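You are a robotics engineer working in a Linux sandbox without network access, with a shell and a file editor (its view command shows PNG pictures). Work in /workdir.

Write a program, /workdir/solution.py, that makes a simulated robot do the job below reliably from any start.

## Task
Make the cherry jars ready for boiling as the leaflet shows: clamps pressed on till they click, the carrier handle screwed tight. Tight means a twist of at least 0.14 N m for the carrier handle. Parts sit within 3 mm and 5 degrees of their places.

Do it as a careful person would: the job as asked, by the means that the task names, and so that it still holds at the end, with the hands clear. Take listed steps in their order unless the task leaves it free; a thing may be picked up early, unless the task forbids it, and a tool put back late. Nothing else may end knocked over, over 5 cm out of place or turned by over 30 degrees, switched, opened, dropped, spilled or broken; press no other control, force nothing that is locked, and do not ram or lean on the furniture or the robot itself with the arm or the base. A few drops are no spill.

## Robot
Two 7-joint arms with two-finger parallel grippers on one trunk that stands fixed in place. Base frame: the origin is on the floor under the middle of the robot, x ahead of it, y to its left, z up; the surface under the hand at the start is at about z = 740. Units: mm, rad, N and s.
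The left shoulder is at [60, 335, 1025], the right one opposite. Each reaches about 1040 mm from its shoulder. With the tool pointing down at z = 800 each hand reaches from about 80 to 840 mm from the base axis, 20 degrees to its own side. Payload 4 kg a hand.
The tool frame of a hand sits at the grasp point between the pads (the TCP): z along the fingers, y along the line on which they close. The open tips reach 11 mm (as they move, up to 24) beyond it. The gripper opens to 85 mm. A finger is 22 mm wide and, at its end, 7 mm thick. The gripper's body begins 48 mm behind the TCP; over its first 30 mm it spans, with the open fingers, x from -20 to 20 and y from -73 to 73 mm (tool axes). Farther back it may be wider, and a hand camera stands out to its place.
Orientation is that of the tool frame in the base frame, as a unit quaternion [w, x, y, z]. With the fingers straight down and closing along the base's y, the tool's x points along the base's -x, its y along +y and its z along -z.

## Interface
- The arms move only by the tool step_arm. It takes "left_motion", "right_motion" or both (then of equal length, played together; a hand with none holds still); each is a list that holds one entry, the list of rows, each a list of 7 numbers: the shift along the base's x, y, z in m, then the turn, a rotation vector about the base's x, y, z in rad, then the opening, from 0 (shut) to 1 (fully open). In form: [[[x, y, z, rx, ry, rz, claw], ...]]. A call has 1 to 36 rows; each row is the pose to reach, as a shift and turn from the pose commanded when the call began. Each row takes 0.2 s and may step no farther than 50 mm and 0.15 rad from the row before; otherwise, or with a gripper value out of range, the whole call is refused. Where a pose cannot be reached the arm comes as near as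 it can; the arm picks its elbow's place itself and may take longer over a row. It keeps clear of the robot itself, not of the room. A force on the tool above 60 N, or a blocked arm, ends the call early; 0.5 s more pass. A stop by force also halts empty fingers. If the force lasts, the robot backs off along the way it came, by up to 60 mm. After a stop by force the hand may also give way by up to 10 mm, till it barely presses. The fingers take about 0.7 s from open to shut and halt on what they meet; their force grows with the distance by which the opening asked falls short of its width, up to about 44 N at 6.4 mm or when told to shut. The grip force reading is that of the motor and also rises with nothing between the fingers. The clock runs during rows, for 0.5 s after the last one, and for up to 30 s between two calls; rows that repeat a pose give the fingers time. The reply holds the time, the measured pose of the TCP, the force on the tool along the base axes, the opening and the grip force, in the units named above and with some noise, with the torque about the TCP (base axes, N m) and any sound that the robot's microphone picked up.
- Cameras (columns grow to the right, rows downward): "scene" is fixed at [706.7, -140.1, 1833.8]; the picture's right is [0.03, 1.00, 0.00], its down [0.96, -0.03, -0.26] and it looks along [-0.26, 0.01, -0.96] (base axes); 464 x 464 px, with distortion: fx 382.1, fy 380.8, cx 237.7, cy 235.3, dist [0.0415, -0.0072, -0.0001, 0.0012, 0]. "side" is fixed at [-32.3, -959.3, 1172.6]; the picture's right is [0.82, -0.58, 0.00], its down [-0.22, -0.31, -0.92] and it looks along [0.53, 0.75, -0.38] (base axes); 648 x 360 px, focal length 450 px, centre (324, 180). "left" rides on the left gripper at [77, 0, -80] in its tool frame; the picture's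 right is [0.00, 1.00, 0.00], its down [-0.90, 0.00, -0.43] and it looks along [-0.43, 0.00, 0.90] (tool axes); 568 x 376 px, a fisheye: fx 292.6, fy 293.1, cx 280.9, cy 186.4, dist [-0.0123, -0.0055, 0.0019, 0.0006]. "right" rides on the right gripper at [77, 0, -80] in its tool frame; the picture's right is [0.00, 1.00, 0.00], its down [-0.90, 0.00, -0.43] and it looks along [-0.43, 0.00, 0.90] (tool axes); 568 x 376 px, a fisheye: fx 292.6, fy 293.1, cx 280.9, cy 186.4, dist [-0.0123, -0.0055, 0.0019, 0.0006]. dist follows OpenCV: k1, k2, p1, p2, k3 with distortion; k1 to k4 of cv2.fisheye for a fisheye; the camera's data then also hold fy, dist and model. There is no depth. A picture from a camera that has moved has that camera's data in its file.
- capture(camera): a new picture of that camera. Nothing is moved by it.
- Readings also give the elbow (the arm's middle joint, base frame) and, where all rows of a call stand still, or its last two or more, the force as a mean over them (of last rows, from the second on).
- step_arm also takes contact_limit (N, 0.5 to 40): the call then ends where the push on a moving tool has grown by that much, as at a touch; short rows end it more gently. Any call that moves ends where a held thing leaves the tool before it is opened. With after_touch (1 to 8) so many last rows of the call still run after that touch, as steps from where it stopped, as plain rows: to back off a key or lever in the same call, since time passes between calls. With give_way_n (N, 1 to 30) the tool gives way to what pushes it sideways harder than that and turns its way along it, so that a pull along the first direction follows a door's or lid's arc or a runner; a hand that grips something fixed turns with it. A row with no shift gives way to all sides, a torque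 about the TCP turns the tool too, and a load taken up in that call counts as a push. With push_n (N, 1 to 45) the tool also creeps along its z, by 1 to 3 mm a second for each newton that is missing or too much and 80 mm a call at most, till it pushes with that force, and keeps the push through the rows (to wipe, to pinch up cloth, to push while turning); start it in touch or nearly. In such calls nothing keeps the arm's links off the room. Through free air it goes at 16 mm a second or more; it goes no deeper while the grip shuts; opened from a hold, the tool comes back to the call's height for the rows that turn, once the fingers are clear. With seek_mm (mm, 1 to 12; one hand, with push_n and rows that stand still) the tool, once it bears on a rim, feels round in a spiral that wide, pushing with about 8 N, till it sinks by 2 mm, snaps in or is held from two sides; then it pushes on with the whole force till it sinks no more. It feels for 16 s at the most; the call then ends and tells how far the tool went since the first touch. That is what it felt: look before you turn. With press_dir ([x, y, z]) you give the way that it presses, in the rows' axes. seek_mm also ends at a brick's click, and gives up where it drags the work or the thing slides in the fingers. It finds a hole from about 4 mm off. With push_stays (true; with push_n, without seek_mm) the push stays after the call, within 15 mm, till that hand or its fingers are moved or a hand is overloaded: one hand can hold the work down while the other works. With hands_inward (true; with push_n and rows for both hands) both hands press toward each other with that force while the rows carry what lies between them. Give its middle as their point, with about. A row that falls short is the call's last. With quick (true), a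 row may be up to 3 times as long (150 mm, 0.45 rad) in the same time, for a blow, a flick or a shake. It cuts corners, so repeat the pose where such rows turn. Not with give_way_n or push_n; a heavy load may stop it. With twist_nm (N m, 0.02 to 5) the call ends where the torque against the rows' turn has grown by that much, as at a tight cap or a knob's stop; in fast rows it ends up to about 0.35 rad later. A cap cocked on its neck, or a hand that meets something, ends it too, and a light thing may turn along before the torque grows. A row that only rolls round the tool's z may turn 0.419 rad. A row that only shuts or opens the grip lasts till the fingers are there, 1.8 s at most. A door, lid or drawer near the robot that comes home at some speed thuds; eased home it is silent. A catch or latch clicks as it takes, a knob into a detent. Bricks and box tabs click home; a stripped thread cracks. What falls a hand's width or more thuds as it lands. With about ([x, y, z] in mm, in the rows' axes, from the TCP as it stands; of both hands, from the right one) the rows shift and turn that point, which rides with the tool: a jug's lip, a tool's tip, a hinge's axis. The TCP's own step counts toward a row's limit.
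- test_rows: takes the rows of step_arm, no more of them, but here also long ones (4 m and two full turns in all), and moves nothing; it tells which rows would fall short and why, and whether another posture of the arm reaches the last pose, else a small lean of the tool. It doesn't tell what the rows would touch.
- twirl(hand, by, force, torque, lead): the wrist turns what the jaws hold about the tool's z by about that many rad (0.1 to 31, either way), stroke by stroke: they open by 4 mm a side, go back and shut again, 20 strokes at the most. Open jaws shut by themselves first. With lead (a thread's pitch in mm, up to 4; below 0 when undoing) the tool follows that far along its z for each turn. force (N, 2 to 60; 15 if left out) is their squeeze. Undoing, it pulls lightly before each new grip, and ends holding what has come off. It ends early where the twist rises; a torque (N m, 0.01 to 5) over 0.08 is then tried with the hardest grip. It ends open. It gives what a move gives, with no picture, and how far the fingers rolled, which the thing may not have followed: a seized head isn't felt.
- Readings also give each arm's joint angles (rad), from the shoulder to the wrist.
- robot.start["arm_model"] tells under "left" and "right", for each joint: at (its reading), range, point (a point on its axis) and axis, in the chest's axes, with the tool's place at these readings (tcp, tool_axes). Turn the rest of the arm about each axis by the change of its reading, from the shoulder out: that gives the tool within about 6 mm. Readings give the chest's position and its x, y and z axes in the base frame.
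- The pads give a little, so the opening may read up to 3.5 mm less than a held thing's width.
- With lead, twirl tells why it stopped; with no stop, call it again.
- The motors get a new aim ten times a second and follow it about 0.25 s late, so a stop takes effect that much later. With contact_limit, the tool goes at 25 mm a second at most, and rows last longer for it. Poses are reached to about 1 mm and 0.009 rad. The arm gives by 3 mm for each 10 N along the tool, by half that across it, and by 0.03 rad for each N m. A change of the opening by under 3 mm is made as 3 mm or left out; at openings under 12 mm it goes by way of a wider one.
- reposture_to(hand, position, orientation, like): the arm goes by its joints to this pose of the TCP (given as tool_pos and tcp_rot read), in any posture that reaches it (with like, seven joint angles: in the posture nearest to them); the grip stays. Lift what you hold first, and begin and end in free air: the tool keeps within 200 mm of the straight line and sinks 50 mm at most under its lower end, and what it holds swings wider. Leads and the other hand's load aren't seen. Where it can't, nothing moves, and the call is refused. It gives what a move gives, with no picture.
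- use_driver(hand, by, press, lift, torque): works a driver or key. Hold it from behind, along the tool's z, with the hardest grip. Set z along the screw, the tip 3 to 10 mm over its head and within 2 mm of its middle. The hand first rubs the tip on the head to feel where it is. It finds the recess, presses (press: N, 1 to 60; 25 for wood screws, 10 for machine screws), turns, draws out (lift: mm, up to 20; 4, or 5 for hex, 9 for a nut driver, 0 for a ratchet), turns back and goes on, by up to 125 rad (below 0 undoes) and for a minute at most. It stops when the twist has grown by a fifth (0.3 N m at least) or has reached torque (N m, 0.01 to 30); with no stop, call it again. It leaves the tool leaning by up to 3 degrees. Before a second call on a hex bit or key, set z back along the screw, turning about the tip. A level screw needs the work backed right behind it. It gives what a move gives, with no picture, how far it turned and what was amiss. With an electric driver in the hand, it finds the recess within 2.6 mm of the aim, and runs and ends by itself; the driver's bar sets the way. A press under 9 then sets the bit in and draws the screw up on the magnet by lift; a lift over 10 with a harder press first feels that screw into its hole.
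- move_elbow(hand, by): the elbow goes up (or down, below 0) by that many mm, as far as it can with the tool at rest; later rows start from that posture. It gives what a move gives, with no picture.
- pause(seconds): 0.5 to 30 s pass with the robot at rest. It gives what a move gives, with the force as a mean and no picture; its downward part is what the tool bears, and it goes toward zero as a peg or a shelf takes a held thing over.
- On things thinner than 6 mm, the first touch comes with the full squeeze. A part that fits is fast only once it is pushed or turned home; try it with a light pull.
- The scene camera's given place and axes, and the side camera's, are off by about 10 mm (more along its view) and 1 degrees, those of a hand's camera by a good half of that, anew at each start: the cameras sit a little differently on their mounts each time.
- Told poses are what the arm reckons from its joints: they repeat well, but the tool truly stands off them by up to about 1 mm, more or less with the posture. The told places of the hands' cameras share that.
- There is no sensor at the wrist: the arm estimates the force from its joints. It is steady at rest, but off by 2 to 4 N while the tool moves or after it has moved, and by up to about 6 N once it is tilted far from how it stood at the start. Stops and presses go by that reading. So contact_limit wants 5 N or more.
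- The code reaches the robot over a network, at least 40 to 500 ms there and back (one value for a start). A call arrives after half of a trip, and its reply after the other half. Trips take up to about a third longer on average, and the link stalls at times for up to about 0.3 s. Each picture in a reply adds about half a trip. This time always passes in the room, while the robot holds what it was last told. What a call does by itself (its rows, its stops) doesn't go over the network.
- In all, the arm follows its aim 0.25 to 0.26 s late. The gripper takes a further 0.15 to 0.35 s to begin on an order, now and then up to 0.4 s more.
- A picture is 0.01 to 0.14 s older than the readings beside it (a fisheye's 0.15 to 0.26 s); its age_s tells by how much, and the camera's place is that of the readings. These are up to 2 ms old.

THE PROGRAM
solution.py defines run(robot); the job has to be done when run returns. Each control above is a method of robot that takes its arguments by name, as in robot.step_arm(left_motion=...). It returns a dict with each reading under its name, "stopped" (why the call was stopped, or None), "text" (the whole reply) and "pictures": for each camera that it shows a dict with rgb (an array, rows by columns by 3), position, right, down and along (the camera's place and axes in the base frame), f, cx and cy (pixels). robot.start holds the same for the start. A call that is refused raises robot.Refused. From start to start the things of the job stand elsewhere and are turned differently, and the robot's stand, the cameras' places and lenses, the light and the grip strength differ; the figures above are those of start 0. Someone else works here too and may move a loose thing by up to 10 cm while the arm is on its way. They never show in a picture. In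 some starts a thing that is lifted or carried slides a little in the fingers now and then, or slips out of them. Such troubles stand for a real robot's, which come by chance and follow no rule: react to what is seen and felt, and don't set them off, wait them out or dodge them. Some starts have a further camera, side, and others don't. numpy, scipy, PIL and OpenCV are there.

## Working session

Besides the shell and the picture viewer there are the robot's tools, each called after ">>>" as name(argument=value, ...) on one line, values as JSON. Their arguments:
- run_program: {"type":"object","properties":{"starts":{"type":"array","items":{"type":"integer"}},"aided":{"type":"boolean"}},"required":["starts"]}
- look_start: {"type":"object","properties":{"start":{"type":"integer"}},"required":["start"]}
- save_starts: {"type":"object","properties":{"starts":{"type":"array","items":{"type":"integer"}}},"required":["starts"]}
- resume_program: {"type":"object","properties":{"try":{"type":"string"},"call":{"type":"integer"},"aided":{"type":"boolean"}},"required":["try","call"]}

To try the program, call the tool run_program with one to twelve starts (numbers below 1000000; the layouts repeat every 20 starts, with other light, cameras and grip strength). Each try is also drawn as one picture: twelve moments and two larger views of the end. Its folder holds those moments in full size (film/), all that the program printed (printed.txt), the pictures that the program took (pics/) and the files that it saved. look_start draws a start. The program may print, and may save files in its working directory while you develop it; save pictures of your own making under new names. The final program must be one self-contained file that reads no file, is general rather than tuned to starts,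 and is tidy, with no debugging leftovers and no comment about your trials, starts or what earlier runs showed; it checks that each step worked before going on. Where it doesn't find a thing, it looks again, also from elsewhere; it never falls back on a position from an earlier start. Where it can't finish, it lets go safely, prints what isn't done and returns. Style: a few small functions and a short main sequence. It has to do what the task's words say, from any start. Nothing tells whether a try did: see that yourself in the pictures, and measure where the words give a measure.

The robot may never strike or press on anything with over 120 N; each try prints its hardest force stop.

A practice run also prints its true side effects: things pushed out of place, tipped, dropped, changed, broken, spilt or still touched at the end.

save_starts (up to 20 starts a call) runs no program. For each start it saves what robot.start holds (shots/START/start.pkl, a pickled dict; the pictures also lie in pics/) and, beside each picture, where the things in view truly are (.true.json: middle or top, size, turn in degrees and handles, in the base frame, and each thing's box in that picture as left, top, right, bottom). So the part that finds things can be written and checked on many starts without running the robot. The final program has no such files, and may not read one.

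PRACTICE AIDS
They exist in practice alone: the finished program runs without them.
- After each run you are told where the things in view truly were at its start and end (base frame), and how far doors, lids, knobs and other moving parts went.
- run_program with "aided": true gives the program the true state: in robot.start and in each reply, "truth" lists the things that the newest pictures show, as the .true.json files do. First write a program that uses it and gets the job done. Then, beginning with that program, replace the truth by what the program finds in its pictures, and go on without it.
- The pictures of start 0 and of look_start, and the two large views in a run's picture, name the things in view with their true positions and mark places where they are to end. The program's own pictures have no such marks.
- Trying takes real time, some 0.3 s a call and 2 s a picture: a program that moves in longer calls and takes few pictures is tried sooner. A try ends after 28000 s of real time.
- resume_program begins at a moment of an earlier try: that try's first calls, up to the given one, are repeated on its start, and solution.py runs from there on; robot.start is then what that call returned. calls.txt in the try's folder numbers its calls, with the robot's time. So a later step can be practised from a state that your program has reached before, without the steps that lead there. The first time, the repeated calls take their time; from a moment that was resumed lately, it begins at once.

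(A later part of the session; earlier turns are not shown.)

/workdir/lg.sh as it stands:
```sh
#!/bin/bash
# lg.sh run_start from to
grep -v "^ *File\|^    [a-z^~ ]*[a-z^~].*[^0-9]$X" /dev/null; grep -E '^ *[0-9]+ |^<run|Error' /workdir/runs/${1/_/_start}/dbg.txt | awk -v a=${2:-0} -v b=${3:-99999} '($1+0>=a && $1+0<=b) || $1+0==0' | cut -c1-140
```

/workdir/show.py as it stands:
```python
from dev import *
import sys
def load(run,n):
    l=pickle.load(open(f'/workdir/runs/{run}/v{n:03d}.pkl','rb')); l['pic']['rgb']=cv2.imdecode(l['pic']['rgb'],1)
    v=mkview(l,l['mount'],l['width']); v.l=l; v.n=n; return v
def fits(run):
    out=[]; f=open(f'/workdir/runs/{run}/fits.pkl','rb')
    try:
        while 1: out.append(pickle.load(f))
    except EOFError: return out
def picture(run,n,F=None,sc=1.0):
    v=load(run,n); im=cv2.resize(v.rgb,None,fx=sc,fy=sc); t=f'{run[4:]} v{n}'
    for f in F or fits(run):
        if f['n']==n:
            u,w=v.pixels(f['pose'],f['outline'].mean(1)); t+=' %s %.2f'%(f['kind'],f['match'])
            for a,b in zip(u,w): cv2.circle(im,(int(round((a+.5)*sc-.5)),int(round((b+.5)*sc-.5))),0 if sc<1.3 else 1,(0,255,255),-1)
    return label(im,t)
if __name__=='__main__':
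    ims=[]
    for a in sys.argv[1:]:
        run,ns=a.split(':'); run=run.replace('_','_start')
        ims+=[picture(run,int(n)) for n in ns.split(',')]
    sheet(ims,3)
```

>>> run_program(starts=[24,25,26,27,28,29,30,34])

```text
start 24: the program ran to its end; ended at 970 s after 566 calls; force stops 0; side effects: pre handle is still touched; picture: runs/018_start24/film.png
truly, at the start (base frame, mm): jar carrier middle [490.0, -220.0, 754.0], turned -90.0 degrees; cherry jar middle [564.0, 7.0, 781.0], turned -102.0 degrees; rubber ring middle [355.0, -447.0, 763.0], turned -101.0 degrees; glass lid middle [540.0, 121.0, 745.0], turned 170.0 degrees; cherry jar middle [352.0, 0.0, 781.0], turned -9.0 degrees; rubber ring middle [339.0, -536.0, 763.0], turned -101.0 degrees; glass lid middle [382.0, 229.0, 745.0], turned 62.0 degrees; cherry jar middle [663.0, -32.0, 781.0], turned -170.0 degrees; rubber ring middle [322.0, -624.0, 763.0], turned -101.0 degrees; glass lid middle [348.0, 121.0, 745.0], turned 26.0 degrees; thermometer middle [548.0, -507.0, 798.0], turned -92.0 degrees; spring clamp middle [276.0, -203.0, 747.0], turned 122.0 degrees; spring clamp middle [477.0, -42.0, 747.0], turned -83.0 degrees; spring clamp middle [568.0, 238.0, 747.0], turned -22.0 degrees; carrier handle middle [719.0, -419.0, 753.0], turned -10.0 degrees; holder block middle [549.0, -467.0, 757.0], turned -92.0 degrees
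truly, at the end (base frame, mm): jar carrier middle [490.0, -220.0, 754.0], turned -90.0 degrees; cherry jar middle [458.0, -274.0, 791.0], turned 149.0 degrees; rubber ring middle [456.0, -159.0, 827.0], turned -151.0 degrees; glass lid middle [459.0, -163.0, 834.0], turned -101.0 degrees; cherry jar middle [459.0, -163.0, 791.0], turned -24.0 degrees; rubber ring middle [461.0, -279.0, 827.0], turned 30.0 degrees; glass lid middle [556.0, -219.0, 834.0], turned -86.0 degrees; cherry jar middle [555.0, -219.0, 791.0], turned 170.0 degrees; rubber ring middle [557.0, -224.0, 827.0], turned 30.0 degrees; glass lid middle [459.0, -275.0, 834.0], turned 100.0 degrees; thermometer middle [548.0, -507.0, 798.0], turned -92.0 degrees; spring clamp middle [458.0, -274.0, 835.0], turned 30.0 degrees; spring clamp middle [459.0, -163.0, 835.0], turned 29.0 degrees; spring clamp middle [555.0, -219.0, 835.0], turned 30.0 degrees; carrier handle middle [489.0, -222.0, 833.0], turned -151.0 degrees; holder block middle [549.0, -467.0, 757.0], turned -92.0 degrees
Setback: the handle does not go into its place.
Setback: the handle does not go into its place.
Setback: the handle does not go into its place.
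Setback: the handle does not go into its place.
Setback: the handle does not go into its place.
FAILED Setback('nothing helped with the handle')

start 25: the program ran to its end; ended at 417 s after 224 calls; force stops 0; side effects: none; picture: runs/018_start25/film.png
truly, at the start (base frame, mm): jar carrier middle [490.0, -220.0, 754.0], turned -90.0 degrees; cherry jar middle [504.0, -40.0, 781.0], turned 117.0 degrees; rubber ring middle [402.0, -437.0, 763.0], turned -109.0 degrees; glass lid middle [324.0, -288.0, 745.0], turned 179.0 degrees; cherry jar middle [608.0, 256.0, 781.0], turned -83.0 degrees; rubber ring middle [373.0, -522.0, 763.0], turned -109.0 degrees; glass lid middle [319.0, -118.0, 745.0], turned 10.0 degrees; cherry jar middle [635.0, -27.0, 781.0], turned -103.0 degrees; rubber ring middle [344.0, -607.0, 763.0], turned -109.0 degrees; glass lid middle [352.0, 31.0, 745.0], turned -151.0 degrees; thermometer middle [570.0, -490.0, 798.0], turned -116.0 degrees; spring clamp middle [354.0, 130.0, 747.0], turned 108.0 degrees; spring clamp middle [563.0, 137.0, 747.0], turned 111.0 degrees; spring clamp middle [464.0, 242.0, 747.0], turned 152.0 degrees; carrier handle middle [652.0, -172.0, 754.0], turned -131.0 degrees; holder block middle [588.0, -454.0, 757.0], turned -116.0 degrees
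truly, at the end (base frame, mm): jar carrier middle [490.0, -220.0, 754.0], turned -90.0 degrees; cherry jar middle [475.0, 5.0, 768.0], turned 109.0 degrees; rubber ring middle [402.0, -437.0, 763.0], turned -109.0 degrees; glass lid middle [324.0, -288.0, 745.0], turned 179.0 degrees; cherry jar middle [608.0, 256.0, 781.0], turned -83.0 degrees; rubber ring middle [373.0, -522.0, 763.0], turned -109.0 degrees; glass lid middle [319.0, -118.0, 745.0], turned 10.0 degrees; cherry jar middle [635.0, -27.0, 781.0], turned -103.0 degrees; rubber ring middle [344.0, -607.0, 763.0], turned -109.0 degrees; glass lid middle [352.0, 31.0, 745.0], turned -151.0 degrees; thermometer middle [570.0, -490.0, 798.0], turned -116.0 degrees; spring clamp middle [354.0, 130.0, 747.0], turned 108.0 degrees; spring clamp middle [563.0, 137.0, 747.0], turned 111.0 degrees; spring clamp middle [464.0, 242.0, 747.0], turned 152.0 degrees; carrier handle middle [652.0, -172.0, 754.0], turned -131.0 degrees
Setback: the jar is not where it was.
Setback: the right hand was stopped in row 5 (right hand): the held thing left the tool; the commanded pose is now the measured one.
Setback: not all parts can be found.
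Setback: not all parts can be found.
Setback: not all parts can be found.
FAILED Setback('nothing helped with the jar')

start 26: the program ran to its end; ended at 723 s after 411 calls; force stops 0; side effects: none; picture: runs/018_start26/film.png
truly, at the start (base frame, mm): jar carrier middle [540.0, -220.0, 754.0], turned -90.0 degrees; cherry jar middle [736.0, -338.0, 781.0], turned 137.0 degrees; rubber ring middle [464.0, -428.0, 763.0], turned -89.0 degrees; glass lid middle [471.0, 195.0, 745.0], turned 75.0 degrees; cherry jar middle [540.0, -48.0, 781.0], turned 156.0 degrees; rubber ring middle [466.0, -518.0, 763.0], turned -89.0 degrees; glass lid middle [385.0, -38.0, 745.0], turned 168.0 degrees; cherry jar middle [623.0, 141.0, 781.0], turned -137.0 degrees; rubber ring middle [468.0, -608.0, 763.0], turned -89.0 degrees; glass lid middle [412.0, 60.0, 745.0], turned 162.0 degrees; thermometer middle [601.0, -536.0, 798.0], turned -91.0 degrees; spring clamp middle [362.0, -191.0, 747.0], turned 30.0 degrees; spring clamp middle [373.0, 178.0, 747.0], turned 156.0 degrees; spring clamp middle [684.0, 279.0, 747.0], turned 24.0 degrees; carrier handle middle [689.0, -480.0, 753.0], turned 0.0 degrees; holder block middle [601.0, -496.0, 757.0], turned -91.0 degrees
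truly, at the end (base frame, mm): jar carrier middle [540.0, -220.0, 754.0], turned -90.0 degrees; cherry jar middle [507.0, -274.0, 791.0], turned -175.0 degrees; rubber ring middle [506.0, -159.0, 827.0], turned -150.0 degrees; glass lid middle [604.0, -218.0, 834.0], turned 47.0 degrees; cherry jar middle [508.0, -164.0, 791.0], turned -175.0 degrees; rubber ring middle [509.0, -279.0, 827.0], turned 30.0 degrees; glass lid middle [508.0, -164.0, 834.0], turned 62.0 degrees; cherry jar middle [604.0, -219.0, 791.0], turned 148.0 degrees; rubber ring middle [607.0, -223.0, 827.0], turned 30.0 degrees; glass lid middle [506.0, -274.0, 834.0], turned 38.0 degrees; thermometer middle [601.0, -536.0, 798.0], turned -91.0 degrees; spring clamp middle [508.0, -164.0, 835.0], turned 30.0 degrees; spring clamp middle [507.0, -274.0, 835.0], turned 30.0 degrees; spring clamp middle [604.0, -219.0, 835.0], turned 30.0 degrees; carrier handle middle [536.0, -215.0, 819.0], turned 118.0 degrees
Setback: the handle is not where it was.
Setback: the handle is not where it was.
Setback: the handle is not where it was.
Setback: the handle is not where it was.
Setback: the handle is not where it was.
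FAILED Setback('nothing helped with the handle')

start 27: the program ran to its end; ended at 799 s after 391 calls; force stops 0; side effects: none; picture: runs/018_start27/film.png
truly, at the start (base frame, mm): jar carrier middle [488.0, -300.0, 754.0], turned 98.0 degrees; cherry jar middle [698.0, -315.0, 781.0], turned -176.0 degrees; rubber ring middle [502.0, -519.0, 763.0], turned -81.0 degrees; glass lid middle [558.0, 242.0, 745.0], turned 31.0 degrees; cherry jar middle [348.0, 172.0, 781.0], turned -16.0 degrees; rubber ring middle [516.0, -608.0, 763.0], turned -81.0 degrees; glass lid middle [329.0, -1.0, 745.0], turned -65.0 degrees; cherry jar middle [450.0, -5.0, 781.0], turned -5.0 degrees; rubber ring middle [529.0, -697.0, 763.0], turned -81.0 degrees; glass lid middle [549.0, -26.0, 745.0], turned -93.0 degrees; thermometer middle [667.0, -540.0, 798.0], turned -92.0 degrees; spring clamp middle [323.0, -267.0, 747.0], turned 86.0 degrees; spring clamp middle [591.0, 147.0, 747.0], turned 100.0 degrees; spring clamp middle [331.0, -98.0, 747.0], turned -119.0 degrees; carrier handle middle [323.0, -517.0, 753.0], turned -136.0 degrees; holder block middle [669.0, -500.0, 757.0], turned -92.0 degrees
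truly, at the end (base frame, mm): jar carrier middle [489.0, -298.0, 754.0], turned 97.0 degrees; cherry jar middle [513.0, -239.0, 791.0], turned -156.0 degrees; rubber ring middle [516.0, -234.0, 827.0], turned 157.0 degrees; glass lid middle [529.0, -349.0, 834.0], turned 16.0 degrees; cherry jar middle [528.0, -349.0, 791.0], turned -68.0 degrees; rubber ring middle [425.0, -310.0, 827.0], turned -22.0 degrees; glass lid middle [426.0, -305.0, 834.0], turned -100.0 degrees; cherry jar middle [426.0, -305.0, 791.0], turned -5.0 degrees; rubber ring middle [527.0, -354.0, 827.0], turned -21.0 degrees; glass lid middle [513.0, -239.0, 834.0], turned -23.0 degrees; thermometer middle [489.0, -297.0, 883.0], turned -143.0 degrees; spring clamp middle [513.0, -239.0, 835.0], turned 158.0 degrees; spring clamp middle [528.0, -349.0, 835.0], turned -22.0 degrees; spring clamp middle [426.0, -305.0, 835.0], turned 158.0 degrees; carrier handle middle [489.0, -298.0, 818.0], turned -74.0 degrees; holder block middle [669.0, -500.0, 757.0], turned -92.0 degrees
Setback: the right hand was stopped in row 5 (right hand): the held thing left the tool; the commanded pose is now the measured one.
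Setback: the left hand was stopped in row 16 (left hand): the arm was blocked (upper arm on something outside); the commanded pose is now the measured one.
Setback: the left hand was stopped in row 20 (left hand): the arm was blocked (upper arm on something outside); the commanded pose is now the measured one.
Setback: the clamp is not where it was.

start 28: the program ran to its end; ended at 529 s after 320 calls; force stops 0; side effects: none; picture: runs/018_start28/film.png
truly, at the start (base frame, mm): jar carrier middle [727.0, -284.0, 754.0], turned 8.0 degrees; cherry jar middle [523.0, -4.0, 781.0], turned 144.0 degrees; rubber ring middle [610.0, -491.0, 763.0], turned -96.0 degrees; glass lid middle [448.0, -299.0, 745.0], turned 106.0 degrees; cherry jar middle [653.0, 43.0, 781.0], turned -143.0 degrees; rubber ring middle [600.0, -580.0, 763.0], turned -96.0 degrees; glass lid middle [465.0, -137.0, 745.0], turned 139.0 degrees; cherry jar middle [556.0, -194.0, 781.0], turned -173.0 degrees; rubber ring middle [590.0, -670.0, 763.0], turned -96.0 degrees; glass lid middle [470.0, 268.0, 745.0], turned -74.0 degrees; thermometer middle [770.0, -614.0, 798.0], turned -77.0 degrees; spring clamp middle [456.0, -411.0, 747.0], turned -72.0 degrees; spring clamp middle [569.0, -114.0, 747.0], turned -2.0 degrees; spring clamp middle [731.0, 164.0, 747.0], turned 129.0 degrees; carrier handle middle [489.0, -559.0, 753.0], turned -178.0 degrees; ring board middle [605.0, -581.0, 751.0], turned -96.0 degrees
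truly, at the end (base frame, mm): jar carrier middle [727.0, -284.0, 754.0], turned 8.0 degrees; cherry jar middle [676.0, -324.0, 791.0], turned -40.0 degrees; rubber ring middle [792.0, -310.0, 827.0], turned 67.0 degrees; glass lid middle [786.0, -307.0, 834.0], turned -154.0 degrees; cherry jar middle [718.0, -221.0, 791.0], turned 152.0 degrees; rubber ring middle [712.0, -219.0, 827.0], turned -113.0 degrees; glass lid middle [717.0, -221.0, 834.0], turned -60.0 degrees; cherry jar middle [786.0, -308.0, 791.0], turned 126.0 degrees; rubber ring middle [671.0, -323.0, 827.0], turned -113.0 degrees; glass lid middle [676.0, -325.0, 834.0], turned -126.0 degrees; thermometer middle [770.0, -614.0, 798.0], turned -77.0 degrees; spring clamp middle [456.0, -411.0, 747.0], turned -72.0 degrees; spring clamp middle [786.0, -308.0, 835.0], turned 68.0 degrees; spring clamp middle [731.0, 164.0, 747.0], turned 129.0 degrees; carrier handle middle [489.0, -559.0, 753.0], turned -178.0 degrees; crown board middle [551.0, -1333.0, 752.0], turned 0.0 degrees
Setback: the ring does not sit in its place.
Setback: the ring does not sit in its place.
Setback: the right arm did not get there.
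Setback: there is no way to take the clamp to its place.
Setback: the clamp is not where it was.
Setback: the fingers did not close on the clamp.
Setback: there is no way to take the clamp to its place.
FAILED Setback('nothing helped with the clamp')

start 29: the program ran to its end; ended at 823 s after 399 calls; force stops 0; side effects: none; picture: runs/018_start29/film.png
truly, at the start (base frame, mm): jar carrier middle [564.0, -189.0, 754.0], turned 2.0 degrees; cherry jar middle [713.0, -12.0, 781.0], turned 51.0 degrees; rubber ring middle [497.0, -390.0, 763.0], turned -95.0 degrees; glass lid middle [753.0, 134.0, 745.0], turned 145.0 degrees; cherry jar middle [436.0, 285.0, 781.0], turned -52.0 degrees; rubber ring middle [490.0, -480.0, 763.0], turned -95.0 degrees; glass lid middle [563.0, 17.0, 745.0], turned 100.0 degrees; cherry jar middle [622.0, 228.0, 781.0], turned -98.0 degrees; rubber ring middle [482.0, -570.0, 763.0], turned -95.0 degrees; glass lid middle [624.0, 145.0, 745.0], turned -85.0 degrees; thermometer middle [656.0, -482.0, 798.0], turned -79.0 degrees; spring clamp middle [409.0, 124.0, 747.0], turned -126.0 degrees; spring clamp middle [388.0, -156.0, 747.0], turned -122.0 degrees; spring clamp middle [711.0, 326.0, 747.0], turned 147.0 degrees; carrier handle middle [859.0, -285.0, 753.0], turned 8.0 degrees; ring board middle [495.0, -481.0, 751.0], turned -95.0 degrees
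truly, at the end (base frame, mm): jar carrier middle [565.0, -189.0, 754.0], turned 2.0 degrees; cherry jar middle [563.0, -124.0, 791.0], turned 142.0 degrees; rubber ring middle [563.0, -119.0, 827.0], turned -179.0 degrees; glass lid middle [621.0, -218.0, 834.0], turned -60.0 degrees; cherry jar middle [622.0, -218.0, 791.0], turned -171.0 degrees; rubber ring middle [511.0, -227.0, 827.0], turned 2.0 degrees; glass lid middle [562.0, -124.0, 834.0], turned 164.0 degrees; cherry jar middle [511.0, -222.0, 791.0], turned 161.0 degrees; rubber ring middle [622.0, -223.0, 827.0], turned 1.0 degrees; glass lid middle [512.0, -222.0, 834.0], turned -158.0 degrees; thermometer middle [565.0, -189.0, 883.0], turned -133.0 degrees; spring clamp middle [511.0, -222.0, 835.0], turned 2.0 degrees; spring clamp middle [563.0, -124.0, 835.0], turned 1.0 degrees; spring clamp middle [622.0, -218.0, 835.0], turned 1.0 degrees; carrier handle middle [565.0, -189.0, 818.0], turned 126.0 degrees; holder block middle [649.0, -443.0, 757.0], turned -79.0 degrees
Setback: the fingers met something on their way to the clamp.

start 30: the program ran to its end; ended at 771 s after 337 calls; force stops 0; side effects: none; picture: runs/018_start30/film.png
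truly, at the start (base frame, mm): jar carrier middle [625.0, -271.0, 754.0], turned -97.0 degrees; cherry jar middle [523.0, 217.0, 781.0], turned 137.0 degrees; rubber ring middle [518.0, -501.0, 763.0], turned -90.0 degrees; glass lid middle [565.0, 87.0, 745.0], turned 47.0 degrees; cherry jar middle [718.0, -66.0, 781.0], turned -12.0 degrees; rubber ring middle [518.0, -591.0, 763.0], turned -90.0 degrees; glass lid middle [636.0, 254.0, 745.0], turned -106.0 degrees; cherry jar middle [707.0, 101.0, 781.0], turned -28.0 degrees; rubber ring middle [517.0, -681.0, 763.0], turned -90.0 degrees; glass lid middle [584.0, -49.0, 745.0], turned -142.0 degrees; thermometer middle [661.0, -550.0, 798.0], turned -73.0 degrees; spring clamp middle [454.0, -172.0, 747.0], turned -64.0 degrees; spring clamp middle [423.0, 120.0, 747.0], turned 44.0 degrees; spring clamp middle [445.0, -64.0, 747.0], turned 130.0 degrees; carrier handle middle [854.0, -448.0, 753.0], turned 6.0 degrees; holder block middle [650.0, -512.0, 757.0], turned -73.0 degrees
truly, at the end (base frame, mm): jar carrier middle [625.0, -270.0, 754.0], turned -97.0 degrees; cherry jar middle [688.0, -277.0, 791.0], turned 104.0 degrees; rubber ring middle [598.0, -206.0, 827.0], turned -157.0 degrees; glass lid middle [588.0, -323.0, 834.0], turned 108.0 degrees; cherry jar middle [600.0, -210.0, 791.0], turned 42.0 degrees; rubber ring middle [589.0, -327.0, 827.0], turned 23.0 degrees; glass lid middle [689.0, -278.0, 834.0], turned 67.0 degrees; cherry jar middle [587.0, -322.0, 791.0], turned 36.0 degrees; rubber ring middle [691.0, -283.0, 827.0], turned 23.0 degrees; glass lid middle [600.0, -210.0, 834.0], turned -118.0 degrees; thermometer middle [625.0, -270.0, 883.0], turned -111.0 degrees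; spring clamp middle [600.0, -210.0, 835.0], turned -156.0 degrees; spring clamp middle [688.0, -277.0, 835.0], turned -156.0 degrees; spring clamp middle [587.0, -322.0, 835.0], turned -156.0 degrees; carrier handle middle [625.0, -270.0, 818.0], turned -108.0 degrees; holder block middle [650.0, -512.0, 757.0], turned -73.0 degrees
Setback: the left hand was stopped in row 18 (left hand): the arm was blocked (upper arm on something outside); the commanded pose is now the measured one.
Setback: the left hand was stopped in row 19 (left hand): the arm was blocked (upper arm on something outside); the commanded pose is now the measured one.

start 34: the program ran to its end; ended at 484 s after 260 calls; force stops 0; side effects: none; picture: runs/018_start34/film.png
truly, at the start (base frame, mm): jar carrier middle [540.0, -170.0, 754.0], turned -90.0 degrees; cherry jar middle [570.0, -14.0, 781.0], turned -170.0 degrees; rubber ring middle [440.0, -422.0, 763.0], turned -79.0 degrees; glass lid middle [575.0, 336.0, 745.0], turned 83.0 degrees; cherry jar middle [585.0, 92.0, 781.0], turned 174.0 degrees; rubber ring middle [456.0, -510.0, 763.0], turned -79.0 degrees; glass lid middle [694.0, 214.0, 745.0], turned -80.0 degrees; cherry jar middle [445.0, 47.0, 781.0], turned -126.0 degrees; rubber ring middle [473.0, -599.0, 763.0], turned -79.0 degrees; glass lid middle [364.0, 166.0, 745.0], turned 164.0 degrees; thermometer middle [754.0, -356.0, 798.0], turned -95.0 degrees; spring clamp middle [328.0, -49.0, 747.0], turned -61.0 degrees; spring clamp middle [500.0, 164.0, 747.0], turned -60.0 degrees; spring clamp middle [427.0, -37.0, 747.0], turned 2.0 degrees; carrier handle middle [577.0, -342.0, 754.0], turned -116.0 degrees
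truly, at the end (base frame, mm): jar carrier middle [540.0, -170.0, 754.0], turned -90.0 degrees; cherry jar middle [508.0, -114.0, 791.0], turned -103.0 degrees; rubber ring middle [505.0, -109.0, 827.0], turned -150.0 degrees; glass lid middle [605.0, -170.0, 834.0], turned -54.0 degrees; cherry jar middle [605.0, -169.0, 791.0], turned 147.0 degrees; rubber ring middle [511.0, -229.0, 827.0], turned 30.0 degrees; glass lid middle [509.0, -225.0, 834.0], turned -79.0 degrees; cherry jar middle [508.0, -225.0, 791.0], turned -141.0 degrees; rubber ring middle [608.0, -173.0, 827.0], turned 30.0 degrees; glass lid middle [507.0, -114.0, 834.0], turned -119.0 degrees; thermometer middle [754.0, -356.0, 798.0], turned -95.0 degrees; spring clamp middle [328.0, -49.0, 747.0], turned -61.0 degrees; spring clamp middle [500.0, 164.0, 747.0], turned -60.0 degrees; spring clamp middle [427.0, -37.0, 747.0], turned 2.0 degrees; carrier handle middle [577.0, -342.0, 754.0], turned -116.0 degrees; holder block middle [757.0, -316.0, 757.0], turned -95.0 degrees
Setback: the right hand was stopped in row 12 (right hand): the held thing left the tool; the commanded pose is now the measured one.
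Setback: there is no way to take the lid to its place.
Setback: there is no way to take the lid to its place.
Setback: not all parts can be found.
Setback: there is no way to take the lid to its place.
FAILED Setback('nothing helped with the lid')
```

```bash
cd /workdir; echo == 25; ./lg.sh 018_25 55 110 | grep -v "^ *[0-9]*    [a-z]* (" | cut -c1-150; echo == 27;  ./lg.sh 018_27 | grep -B6 -A12 "left the tool" | cut -c1-150; echo == 34;  ./lg.sh 018_34 | grep -B6 -A22 "left the tool" | cut -c1-150
```

```text
== 25
   0 survey  
  55   v12 look carrier (489.9 -219.5 740.0 y30 t0) m0.84 d [0.  0.6 0. ] [0. 0. 0.]
  59   v13 look carrier (490.3 -219.2 740.0 y30 t0) m0.80 d [0.4 0.3 0. ] [ 0.  0. -0.]
  65   v14 look carrier (490.6 -219.9 740.0 y30 t0) m0.75 d [ 0.3 -0.7  0. ] [ 0.  0. -0.]
  65 fit jar(502.9 -37.1 740.0 y12 t0) seat(458.3 -164.5 750.0 y30 t0)
  65 take right jar(502.9 -37.1 740.0 y102 t0)  
  70   v15 look jar (501.3 -41.5 740.0 y102 t0) m0.03 d [-1.6 -4.4  0. ] [ 0.  0. -0.]
  70 SETBACK the jar is not where it was
  70 let_go
  74 find_again jar(502.9 -37.1 740.0 y102 t0)
  78   v16 look jar (504.8 -35.9 740.0 y102 t0) m0.08 d [1.9 1.2 0. ] [ 0.  0. -0.]
  78   v16 look jar (541.1 26.4 740.0 y98 t0) m0.58 d [0. 0. 0.] [0. 0. 0.]
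  78 fit jar(541.1 26.4 740.0 y98 t0) seat(458.3 -164.5 750.0 y30 t0)
  78 take right jar(541.1 26.4 740.0 y98 t0)  
  82   v17 look jar (541.0 26.0 740.0 y98 t0) m0.54 d [-0.2 -0.4  0. ] [0. 0. 0.]
  84   v18 look jar (540.8 26.2 740.0 y98 t0) m0.42 d [-0.1  0.2  0. ] [0. 0. 0.]
  90   -> True (541.4 25.9 815.8 y-82 t0) w59.7
  90 set_down right seat(458.3 -164.5 750.0 y90 t0)
  91    ! right (523.0 -15.6 933.0 y-84 t0) w17.2 [-2. -1.  1.] row 5 (right hand): the held thing left the tool; the comman
  91 SETBACK the right hand was stopped in row 5 (right hand): the held thing left the tool; the commanded pose is now the measured one
  91 let_go
  94 find_again jar(522.9 -15.9 740.0 y98 t0)
  99   v19 look jar (520.7 -17.4 740.0 y98 t0) m0.05 d [-2.2 -1.4  0. ] [0. 0. 0.]
  99 SETBACK the jar is not where it was
  99 survey  
<run_path>.Setback: nothing helped with the jar
== 27
  83 fit jar(448.3 -4.6 740.0 y0 t0) seat(424.1 -308.3 750.0 y-22 t0)
  83 take right jar(448.3 -4.6 740.0 y105 t0)  
  86   v20 look jar (449.9 -4.5 740.0 y105 t0) m0.60 d [1.6 0.  0. ] [0. 0. 0.]
  87   v21 look jar (449.9 -4.5 740.0 y105 t0) m0.51 d [ 0. -0.  0.] [0. 0. 0.]
  92   -> True (450.1 -4.2 815.0 y-75 t0) w59.7
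  92 set_down right seat(424.1 -308.3 750.0 y98 t0)
  94    ! right (447.9 -25.2 942.6 y-76 t0) w0.0 [0. 1. 1.] row 5 (right hand): the held thing left the tool; the comman
  94 SETBACK the right hand was stopped in row 5 (right hand): the held thing left the tool; the commanded pose is now the measured one
  94 let_go
  96 find_again jar(447.7 -25.0 740.0 y105 t0)
 101   v22 look jar (444.8 -16.7 740.0 y105 t0) m0.16 d [-2.8  8.3  0. ] [0. 0. 0.]
 101   v22 look jar (437.0 -9.0 740.0 y105 t0) m0.58 d [ 0.1 -0.   0. ] [0. 0. 0.]
 101 fit jar(437.0 -9.0 740.0 y105 t0) seat(424.1 -308.3 750.0 y-22 t0)
 101 take right jar(437.0 -9.0 740.0 y105 t0)  
 105   v23 look jar (437.6 -8.9 740.0 y105 t0) m0.56 d [0.6 0.1 0. ] [0. 0. 0.]
 107   v24 look jar (437.3 -8.6 740.0 y105 t0) m0.50 d [-0.2  0.4  0. ] [0. 0. 0.]
 111   -> True (437.4 -8.5 815.9 y-75 t0) w58.9
 111 set_down right seat(424.1 -308.3 750.0 y98 t0)
 115   v25 look carrier (487.7 -299.5 740.0 y-22 t0) m0.55 d [0.1 0.1 0. ] [ 0.  0. -0.]
 115   v25 set_down jar (423.8 -309.3 787.5 y98 t0) m0.28 d [0.9 0.2 0.2] [-0.  -0.3 -0.2]
== 34
 338   -> None (596.8 42.6 762.1 y-150 t1) w56.8
 341 take right lid(593.0 40.0 740.0 y165 t0)  
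 350   v56 look lid (592.7 40.4 740.0 y165 t0) m0.72 d [-0.2  0.4  0. ] [0. 0. 0.]
 351   v57 look lid (592.6 40.6 740.0 y165 t0) m0.68 d [-0.2  0.2  0. ] [0. 0. 0.]
 357   -> True (592.8 40.5 761.7 y-15 t0) w57.7
 357 set_down right seat(604.7 -169.4 828.0 y180 t0)
 360    ! right (604.4 -169.5 875.7 y-0 t0) w46.5 [ 1.  1. -2.] row 12 (right hand): the held thing left the tool; the comma
 360 SETBACK the right hand was stopped in row 12 (right hand): the held thing left the tool; the commanded pose is now the measured one
 360 let_go
 364 find_again lid(604.3 -169.5 740.0 y165 t0)
 366   v58 look lid (599.2 -174.4 740.0 y165 t0) m0.30 d [-5.1 -4.9  0. ] [0. 0. 0.]
 366 fit lid(599.2 -174.4 740.0 y165 t0) seat(604.7 -169.4 828.0 y30 t0)
 366 SETBACK there is no way to take the lid to its place
 366 let_go
 369 find_again lid(599.2 -174.4 740.0 y165 t0)
 371   v59 look lid (601.2 -170.3 740.0 y165 t0) m0.25 d [1.9 4.1 0. ] [0. 0. 0.]
 371 fit lid(601.2 -170.3 740.0 y165 t0) seat(604.7 -169.4 828.0 y30 t0)
 371 SETBACK there is no way to take the lid to its place
 371 let_go
 374 find_again lid(601.2 -170.3 740.0 y165 t0)
 376   v60 look lid (598.3 -175.6 740.0 y165 t0) m0.24 d [-2.8 -5.3  0. ] [0. 0. 0.]
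 376 SETBACK the lid is not where it was
 376 survey  
 476 SETBACK not all parts can be found
 476 let_go
 480 find_again lid(601.2 -170.3 740.0 y165 t0)
 484   v85 look lid (599.1 -174.5 740.0 y165 t0) m0.25 d [-2.  -4.2  0. ] [0. 0. 0.]
 484 fit lid(599.1 -174.5 740.0 y165 t0) seat(604.7 -169.4 828.0 y30 t0)
 484 SETBACK there is no way to take the lid to its place
 484 SETBACK nothing helped with the lid
```

```bash
cd /workdir; for s in 24 25 26 27 28 29 30 34; do echo -n "$s: "; awk '/ take /{k=substr($4,1,1)} /-> True/{printf "%s%s ", k, substr($NF,2)} /SETBACK.*left the tool/{printf "SLIP "}' runs/018_start$s/dbg.txt; echo; done; awk '$1>=83 && $1<=96' runs/018_start25/joints.txt | cut -c1-130;  awk '$1>=350 && $1<=362' runs/018_start34/joints.txt | cut -c1-130
```

```text
24: j59.7 j59.1 j59.1 r10.0 r9.7 r10.0 l58.1 l57.5 l57.2 l58.1 c21.9 c21.9 c21.9 c21.9 c21.9 c21.9 h32.7 h32.7 h32.7 h32.7 h32.7 
25: j59.7 SLIP 
26: j59.5 j58.9 j59.5 r9.9 r9.9 r9.9 l57.7 l58.0 l58.0 c22.0 c22.0 c13.9 c22.0 c22.0 c22.0 c22.0 c22.0 h17.7 h34.1 
27: j58.9 j59.7 SLIP j58.9 j58.9 r9.9 r9.9 r9.9 l58.1 l58.1 l58.1 c14.1 c22.0 c22.0 c22.0 c22.0 c22.0 c22.0 c22.0 c22.0 h33.4 h33.1 t17.5 
28: j59.1 j59.6 j59.1 r9.7 r9.9 r9.9 r9.9 r9.9 l58.0 l57.5 l57.5 l58.0 c22.1 c22.1 
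29: j59.1 j59.1 j59.7 j59.7 r9.9 r9.6 r9.6 l58.1 l57.8 l58.1 l57.8 c22.1 c22.1 c22.1 c13.9 c22.1 c22.1 c22.1 c22.1 c22.1 h33.7 h32.7 t17.5 
30: j58.3 j59.3 j58.3 r10.1 r10.1 r10.1 l57.6 l57.6 l58.0 l58.0 c22.0 c22.0 c22.0 c22.0 c22.0 c22.0 h33.6 h32.9 t18.1 
34: j59.1 j59.1 j59.1 r9.5 r10.1 r9.5 l58.0 l57.1 l56.8 l56.8 l57.7 SLIP 
  84 right (540.6 26.2 847.0 y-82 t0) [  44.   50.   15.   68.  -13.   64. -110.] w76.4 [-3.  0. -1.]
  87 right (540.7 25.7 815.1 y-82 t0) [  43.   52.   14.   70.  -12.   60. -110.] w76.4 [ 0. -0. -1.]
  90 right (541.4 25.9 815.8 y-82 t0) [  43.   52.   14.   69.  -12.   60. -110.] w59.7 [ 1. -1.  2.]
  91 right (523.0 -15.6 933.0 y-84 t0) [  42.   39.   16.   72.  -10.   71. -111.] w17.2 [-2. -1.  1.]
  93 right (522.7 -15.7 932.8 y-84 t0) [  42.   39.   16.   72.  -10.   71. -111.] w33.9 [-0. -2.  0.]
  94 right (523.1 -15.6 983.1 y-84 t0) [  42.   37.   16.   66.  -10.   78. -111.] w33.9 [-1. -1. -0.]
 350 right (592.4 39.8 811.6 y-15 t0) [ 44.  60.  24.  55. -22.  70. -38.] w73.9 [ 1.  1. -1.]
 351 right (593.1 40.5 793.7 y-15 t0) [ 44.  61.  24.  55. -23.  68. -38.] w73.9 [1. 1. 1.]
 354 right (592.8 40.6 761.0 y-15 t0) [ 44.  63.  23.  56. -23.  64. -37.] w73.9 [-1.  1.  1.]
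 357 right (592.8 40.5 761.7 y-15 t0) [ 44.  63.  23.  56. -23.  64. -37.] w57.7 [-1.  1.  1.]
 360 right (604.4 -169.5 875.7 y-0 t0) [ 28.  45.  23.  74. -17.  65.  -4.] w46.5 [ 1.  1. -2.]
 362 right (604.4 -169.5 875.7 y-0 t0) [ 28.  45.  23.  74. -17.  65.  -4.] w64.1 [ 1.  1. -1.]
```

```bash
cd /workdir; for s in 24 26 27 29 30; do echo == $s; n=$(grep -n "fit handle" runs/018_start$s/dbg.txt | head -1 | cut -d: -f1); tail -n +$n runs/018_start$s/dbg.txt | grep -E '^ *[0-9]+ ' | grep -v "look carrier" | cut -c1-112 | head -$([ $s = 24 ] && echo 22 || echo 32); done
```

```text
== 24
 536 fit handle(744.7 -361.3 748.8 y65 t86) seat(490.3 -219.6 759.0 y30 t0)
 536 take right handle(744.7 -361.3 748.8 y65 t86)  
 540   v86 look handle (746.3 -361.1 748.8 y65 t86) m0.74 d [ 1.3  0.3 -0. ] [-0.  -0.  -0.2]
 542   v87 look handle (746.1 -361.5 748.8 y65 t86) m0.72 d [-0.2 -0.4 -0. ] [-0.   0.   0.1]
 546   -> True (693.1 -472.6 767.1 y65 t41) w32.7
 546 set_down right seat(490.3 -219.6 759.0 y-135 t0)
 556   v88 set_down handle (495.6 -214.8 787.1 y-135 t3) m0.55 d [-2.4  0.2  1.1] [-0.4 -2.4  0.2]
 559    ! right (482.9 -227.1 891.2 y-135 t43) w32.7 [ 0. -3.  1.] row 3 (right hand): touch; the commanded pose
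 563    ! right (483.0 -227.0 891.0 y-135 t42) w32.7 [ 1. -3.  1.] row 3 (right hand): touch; the commanded pose
 566    ! right (482.0 -226.3 891.1 y-135 t42) w32.7 [ 2. -3.  1.] row 3 (right hand): touch; the commanded pose
 570    ! right (481.7 -228.7 891.3 y-135 t43) w32.7 [ 1. -2.  1.] row 3 (right hand): touch; the commanded pose
 574    ! right (482.8 -229.0 891.4 y-135 t42) w32.7 [ 0. -2.  1.] row 4 (right hand): touch; the commanded pose
 577    ! right (483.8 -226.7 891.4 y-135 t42) w32.7 [-1. -5.  0.] row 3 (right hand): touch; the commanded pose
 581    ! right (483.9 -226.2 891.1 y-135 t43) w32.7 [ 0. -2.  3.] row 4 (right hand): touch; the commanded pose
 584    ! right (482.5 -225.7 891.2 y-135 t42) w32.7 [ 2. -2.  2.] row 3 (right hand): touch; the commanded pose
 588    ! right (480.6 -226.3 891.2 y-135 t43) w32.7 [ 1. -1.  1.] row 4 (right hand): touch; the commanded pose
 592    ! right (481.0 -228.6 891.3 y-135 t43) w32.7 [ 0. -1.  0.] row 4 (right hand): touch; the commanded pose
 595    ! right (481.8 -229.6 891.3 y-135 t42) w32.7 [-1. -2.  2.] row 3 (right hand): touch; the commanded pose
 599    ! right (484.5 -229.5 891.1 y-135 t43) w32.7 [-1. -3.  0.] row 3 (right hand): touch; the commanded pose
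 602    ! right (485.0 -227.5 891.1 y-135 t43) w32.7 [ 0. -3.  2.] row 4 (right hand): touch; the commanded pose
 604 SETBACK the handle does not go into its place
 604 let_go
== 26
 522 fit handle(708.3 -419.6 748.8 y74 t86) seat(539.7 -219.8 759.0 y30 t0)
 522 take right handle(708.3 -419.6 748.8 y74 t86)  
 532   v84 look handle (705.6 -420.4 748.8 y75 t86) m0.64 d [-1.9 -0.9 -0. ] [-0.  -0.   0.6]
 534   v85 look handle (705.4 -420.2 748.8 y74 t86) m0.58 d [-0.3  0.2 -0. ] [ 0.  -0.  -0.2]
 538   -> True (687.0 -487.7 771.1 y-105 t1) w17.7
 538 set_down right seat(744.7 -289.7 752.7 y60 t86)
 543   v86 set_down handle (745.7 -288.7 777.5 y57 t87) m0.40 d [-1.4  0.4  1.8] [-0.2 -1.2  0.4]
 546   -> None (709.0 -352.2 774.1 y-119 t1) w17.7
 549 take right handle(744.7 -289.7 752.7 y60 t86)  
 556   v87 look handle (742.6 -290.1 752.7 y60 t86) m0.59 d [-2.4 -0.2  0. ] [-0.   0.  -0.3]
 558   v88 look handle (742.6 -290.7 752.7 y60 t86) m0.57 d [-0.1 -0.5  0. ] [ 0.   0.  -0.1]
 562   -> True (680.5 -397.7 770.6 y60 t41) w34.1
 562 set_down right seat(539.7 -219.8 759.0 y120 t0)
 571   v89 set_down handle (546.1 -230.5 786.4 y120 t5) m0.53 d [0.  0.4 0.9] [ 0.2 -5.4 -0.1]
 574    ! right (534.8 -211.3 894.8 y119 t40) w34.1 [2. 0. 2.] row 3 (right hand): touch; the commanded pose now
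 577    ! right (534.7 -211.6 894.8 y120 t40) w34.1 [2. 0. 2.] row 3 (right hand): touch; the commanded pose now
 581    ! right (534.7 -211.5 895.0 y120 t39) w34.1 [1. 0. 1.] row 3 (right hand): touch; the commanded pose now
 584    ! right (533.3 -213.3 895.0 y120 t40) w34.1 [ 1. -1.  2.] row 3 (right hand): touch; the commanded pose 
 587    ! right (535.5 -213.3 894.5 y120 t40) w34.1 [-1. -0.  5.] row 3 (right hand): touch; the commanded pose 
 591    ! right (535.8 -211.4 894.7 y119 t40) w34.1 [2. 0. 1.] row 3 (right hand): touch; the commanded pose now
 594    ! right (536.1 -210.5 894.8 y120 t40) w34.1 [2. 0. 2.] row 3 (right hand): touch; the commanded pose now
 598   -> None (535.1 -209.8 883.2 y119 t40) w34.1
 598 screw_tight handle(539.7 -219.8 759.0 y120 t0)
 601   v90 look handle (537.5 -218.9 759.0 y120 t0) m0.22 d [-2.1  0.9  0. ] [0. 0. 0.]
 606   v91 look handle (538.1 -220.6 759.0 y120 t0) m0.20 d [ 0.6 -1.7  0. ] [0. 0. 0.]
 606 SETBACK the handle is not where it was
 606 let_go
 609 find_again handle(537.5 -218.9 759.0 y120 t0)
 611   v92 look handle (537.8 -220.1 759.0 y120 t0) m0.22 d [ 0.3 -1.2  0. ] [0. 0. 0.]
 611 fit handle(537.8 -220.1 759.0 y120 t0) seat(539.7 -219.8 759.0 y30 t0)
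 611 take right handle(537.8 -220.1 759.0 y90 t0)  
 615   v93 look handle (537.0 -221.7 759.0 y90 t0) m0.15 d [-0.8 -1.6  0. ] [0. 0. 0.]
== 27
 571 fit handle(267.3 -485.9 748.8 y150 t86) seat(487.5 -299.7 759.0 y-22 t0)
 571 take right handle(267.3 -485.9 748.8 y150 t86)  
 577   v93 look handle (267.7 -485.9 748.8 y150 t86) m0.62 d [ 0.2 -0.4  0. ] [ 0.  -0.  -0.4]
 578   v94 look handle (267.8 -485.5 748.8 y150 t86) m0.57 d [0.1 0.5 0. ] [0. 0. 0.]
 583   -> True (363.1 -547.6 771.5 y-28 t22) w33.4
 583 set_down right seat(502.0 -163.8 752.7 y-90 t86)
 588   v95 set_down handle (500.2 -164.1 776.1 y-89 t85) m0.43 d [-1.   0.   0.1] [-0.1  1.   0.3]
 591   -> None (508.1 -49.5 774.5 y92 t23) w33.4
 594 take right handle(502.0 -163.8 752.7 y-90 t86)  
 597   v96 look handle (503.0 -163.4 752.7 y-91 t86) m0.25 d [1.7 0.4 0. ] [-0.  -0.  -0.6]
 599   v97 look handle (502.5 -164.8 748.8 y-91 t86) m0.44 d [-0.5 -1.2  0. ] [ 0.   0.  -0.2]
 603   -> True (503.6 -41.3 767.0 y89 t41) w33.1
 603 set_down right seat(487.5 -299.7 759.0 y-97 t0)
 608   v98 set_down handle (490.7 -296.3 786.2 y-97 t3) m0.38 d [-1.9  0.7 -0.7] [-0.8  2.9 -0.7]
 611    ! right (487.2 -306.1 890.6 y82 t42) w33.1 [-2. -1.  1.] row 5 (right hand): touch; the commanded pose n
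 615    ! right (487.1 -305.4 890.6 y82 t42) w33.1 [-2.  0.  2.] row 4 (right hand): touch; the commanded pose n
 619    ! right (486.1 -305.3 890.7 y82 t42) w33.1 [-2.  0.  1.] row 5 (right hand): touch; the commanded pose n
 622    ! right (486.2 -307.5 890.9 y82 t42) w33.1 [-2. -0.  0.] row 4 (right hand): touch; the commanded pose n
 626    ! right (488.0 -307.6 891.0 y82 t42) w33.1 [-3.  0.  1.] row 4 (right hand): touch; the commanded pose n
 629    ! right (488.2 -305.8 890.6 y82 t42) w33.1 [-2. -1.  2.] row 4 (right hand): touch; the commanded pose n
 634    ! right (488.5 -305.1 883.5 y82 t42) w32.7 [-3. -1.  0.] row 7 (right hand): touch; the commanded pose n
 634   -> None (488.5 -305.1 883.5 y82 t42) w32.7
 634 screw_tight handle(488.4 -299.7 759.0 y-97 t0)
 636   v99 look handle (490.5 -298.6 759.0 y-97 t0) m0.39 d [2.1 1.1 0. ] [0. 0. 0.]
 640   v100 look handle (489.5 -297.0 759.0 y-97 t0) m0.42 d [-1.   1.6  0. ] [0. 0. 0.]
 771    ! right (488.7 -298.1 886.3 y-105 t1) w51.3 [0. 0. 0.] the twist at the wrist rose to the torque asked f
 774   v101 check handle (488.0 -299.2 759.0 y-23 t0) m0.29 d [ 0.3 -1.9  0. ] [0. 0. 0.]
 774 fit thermometer(666.7 -538.1 745.0 y88 t0) seat(488.4 -297.4 830.0 y-23 t0)
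 774 take right thermometer(666.7 -538.1 745.0 y118 t0)  
 779   v102 look thermometer (666.8 -539.1 745.0 y118 t0) m0.54 d [ 0.1 -1.   0. ] [ 0.  0. -0.]
 780   v103 look thermometer (666.8 -539.0 745.0 y118 t0) m0.55 d [-0.   0.1  0. ] [ 0.  0. -0.]
 784   -> True (666.6 -538.9 845.3 y-62 t0) w17.5
== 29
 617 fit handle(875.6 -225.0 748.8 y80 t86) seat(564.0 -187.7 759.0 y1 t0)
 617 take right handle(875.6 -225.0 748.8 y80 t86)  
 621   v96 look handle (866.8 -222.9 748.8 y83 t86) m0.59 d [-5.5  1.6  0. ] [-0.   0.   2.8]
 622   v97 look handle (866.1 -225.5 748.8 y83 t86) m0.53 d [-0.4 -2.6  0. ] [ 0.  -0.   0.3]
 627   -> True (846.6 -337.0 772.2 y84 t21) w33.7
 627 set_down right seat(830.2 -219.7 752.7 y60 t86)
 630   v98 set_down handle (831.1 -218.7 776.9 y48 t86) m0.53 d [1.6 0.  1.2] [-0.   0.2  0.3]
 633   -> None (767.6 -316.4 776.1 y62 t21) w33.7
 636 take right handle(830.2 -219.7 752.7 y60 t86)  
 639   v99 look handle (829.3 -219.8 752.7 y60 t86) m0.62 d [-0.8 -0.   0. ] [-0.  0.  0.]
 640   v100 look handle (828.8 -220.2 752.7 y60 t86) m0.63 d [-0.4 -0.5  0. ] [0.  0.  0.1]
 645   -> True (767.3 -327.3 770.5 y60 t41) w32.7
 645 set_down right seat(564.0 -187.7 759.0 y136 t0)
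 653   v101 set_down handle (565.1 -188.6 785.5 y136 t1) m0.59 d [-0.4 -0.2  0.8] [-0.  -0.3  0. ]
 656    ! right (556.5 -180.6 886.4 y136 t45) w32.7 [-1. -2.  3.] row 6 (right hand): touch; the commanded pose 
 656   -> None (556.5 -180.6 886.4 y136 t45) w32.7
 656 screw_tight handle(564.0 -187.7 759.0 y136 t0)
 659   v102 look handle (567.8 -191.0 759.0 y136 t0) m0.53 d [ 3.7 -3.4  0. ] [0. 0. 0.]
 664   v103 look handle (564.8 -188.5 759.0 y136 t0) m0.45 d [-3.   2.6  0. ] [0. 0. 0.]
 795    ! right (565.6 -188.6 886.4 y-98 t1) w50.5 [-0. -1.  1.] the twist at the wrist rose to the torque asked
 798   v104 check handle (565.1 -190.6 759.0 y2 t0) m0.40 d [-0.1 -1.4  0. ] [0. 0. 0.]
 798 fit thermometer(659.0 -478.5 745.0 y100 t0) seat(565.1 -189.2 830.0 y2 t0)
 798 take right thermometer(659.0 -478.5 745.0 y-140 t0)  
 803   v105 look thermometer (656.0 -482.3 745.0 y-140 t0) m0.53 d [-3.  -3.7  0. ] [ 0.  0. -0.]
 804   v106 look thermometer (655.7 -482.5 745.0 y-140 t0) m0.54 d [-0.3 -0.2  0. ] [ 0.  0. -0.]
 809   -> True (655.6 -482.6 845.0 y40 t0) w17.5
 809 set_down right seat(565.1 -189.2 830.0 y167 t0)
 812   v107 set_down thermometer (568.7 -188.9 903.3 y167 t1) m0.19 d [ 1.1 -0.2 -1. ] [ 0.1  1.5 -0. ]
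 819    ! right (565.3 -188.9 930.3 y-13 t1) w17.5 [1. 0. 2.] row 24 (right hand): touch; the commanded pose now
 819   -> None (565.3 -188.9 930.3 y-13 t1) w17.5
 822   v108 check thermometer (564.8 -189.0 830.0 y2 t0) m0.55 d [-0.9 -0.2  0. ] [0. 0. 0.]
 823 cpu 44.4176095
== 30
 560 fit handle(866.8 -384.0 748.8 y80 t86) seat(625.2 -271.0 759.0 y23 t0)
 560 take right handle(866.8 -384.0 748.8 y80 t86)  
 564   v82 look handle (863.9 -385.5 748.8 y81 t86) m0.68 d [-2.4 -1.7 -0. ] [-0.  -0.   0.4]
 566   v83 look handle (864.5 -385.5 748.8 y81 t86) m0.65 d [0.4 0.  0. ] [-0.  -0.  -0.1]
 571   -> True (840.0 -496.4 772.5 y82 t21) w33.6
 571 set_down right seat(830.1 -324.7 752.7 y60 t86)
 574   v84 set_down handle (830.4 -325.6 776.6 y56 t86) m0.59 d [-0.2 -0.1  0.4] [-0.  -0.2  0.1]
 578   -> None (768.8 -419.8 775.1 y61 t21) w33.6
 580 take right handle(830.1 -324.7 752.7 y60 t86)  
 584   v85 look handle (829.5 -326.5 752.7 y60 t86) m0.67 d [-1.1 -1.5  0. ] [-0.   0.  -0.4]
 586   v86 look handle (829.4 -326.3 752.7 y59 t86) m0.65 d [-0.2  0.2 -0. ] [ 0.  -0.  -0.1]
 591   -> True (766.9 -433.0 770.2 y59 t41) w32.9
 591 set_down right seat(625.2 -271.0 759.0 y-97 t0)
 599   v87 set_down handle (626.0 -268.3 785.8 y-97 t0) m0.53 d [-1.4 -0.   1.7] [ 0.1 -0.2 -0.1]
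 602    ! right (623.4 -282.2 885.9 y-97 t45) w32.9 [ 4. -2.  0.] row 6 (right hand): touch; the commanded pose 
 602   -> None (623.4 -282.2 885.9 y-97 t45) w32.9
 602 screw_tight handle(625.2 -271.0 759.0 y-97 t0)
 605   v88 look handle (625.3 -268.8 759.0 y-97 t0) m0.44 d [0.1 2.2 0. ] [ 0.  0. -0.]
 610   v89 look handle (624.5 -269.9 759.0 y-97 t0) m0.48 d [-0.7 -1.1  0. ] [ 0.  0. -0.]
 742    ! right (624.7 -269.8 887.5 y-105 t1) w51.1 [ 3.  0. -1.] the twist at the wrist rose to the torque aske
 745   v90 check handle (624.8 -271.4 759.0 y24 t0) m0.38 d [-0.9 -1.5  0. ] [0. 0. 0.]
 745 fit thermometer(662.0 -548.8 745.0 y106 t0) seat(625.0 -269.7 830.0 y24 t0)
 745 take right thermometer(662.0 -548.8 745.0 y106 t0)  
 749   v91 look thermometer (661.8 -549.7 745.0 y106 t0) m0.58 d [-0.2 -0.9  0. ] [0. 0. 0.]
 751   v92 look thermometer (661.2 -549.5 745.0 y106 t0) m0.55 d [-0.5  0.2  0. ] [0. 0. 0.]
 755   -> True (661.8 -549.8 845.2 y-73 t0) w18.1
 755 set_down right seat(625.0 -269.7 830.0 y69 t0)
 758   v93 set_down thermometer (624.6 -268.7 902.4 y69 t0) m0.26 d [-0.  -0.3  0.1] [-0.  -0.3 -0. ]
 766    ! right (625.2 -269.6 930.4 y-112 t0) w18.1 [ 1. -1.  2.] row 25 (right hand): touch; the commanded pose
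 766   -> None (625.2 -269.6 930.4 y-112 t0) w18.1
 769   v94 check thermometer (625.5 -269.3 830.0 y23 t0) m0.53 d [-0.   0.5  0. ] [ 0.  0. -0.]
 770 cpu 41.404651555
```

```bash
cd /workdir; python show.py 018_24:88 018_26:89,90,91 018_27:98 018_29:101,103,107 018_30:87
```

```text
(no output)
```

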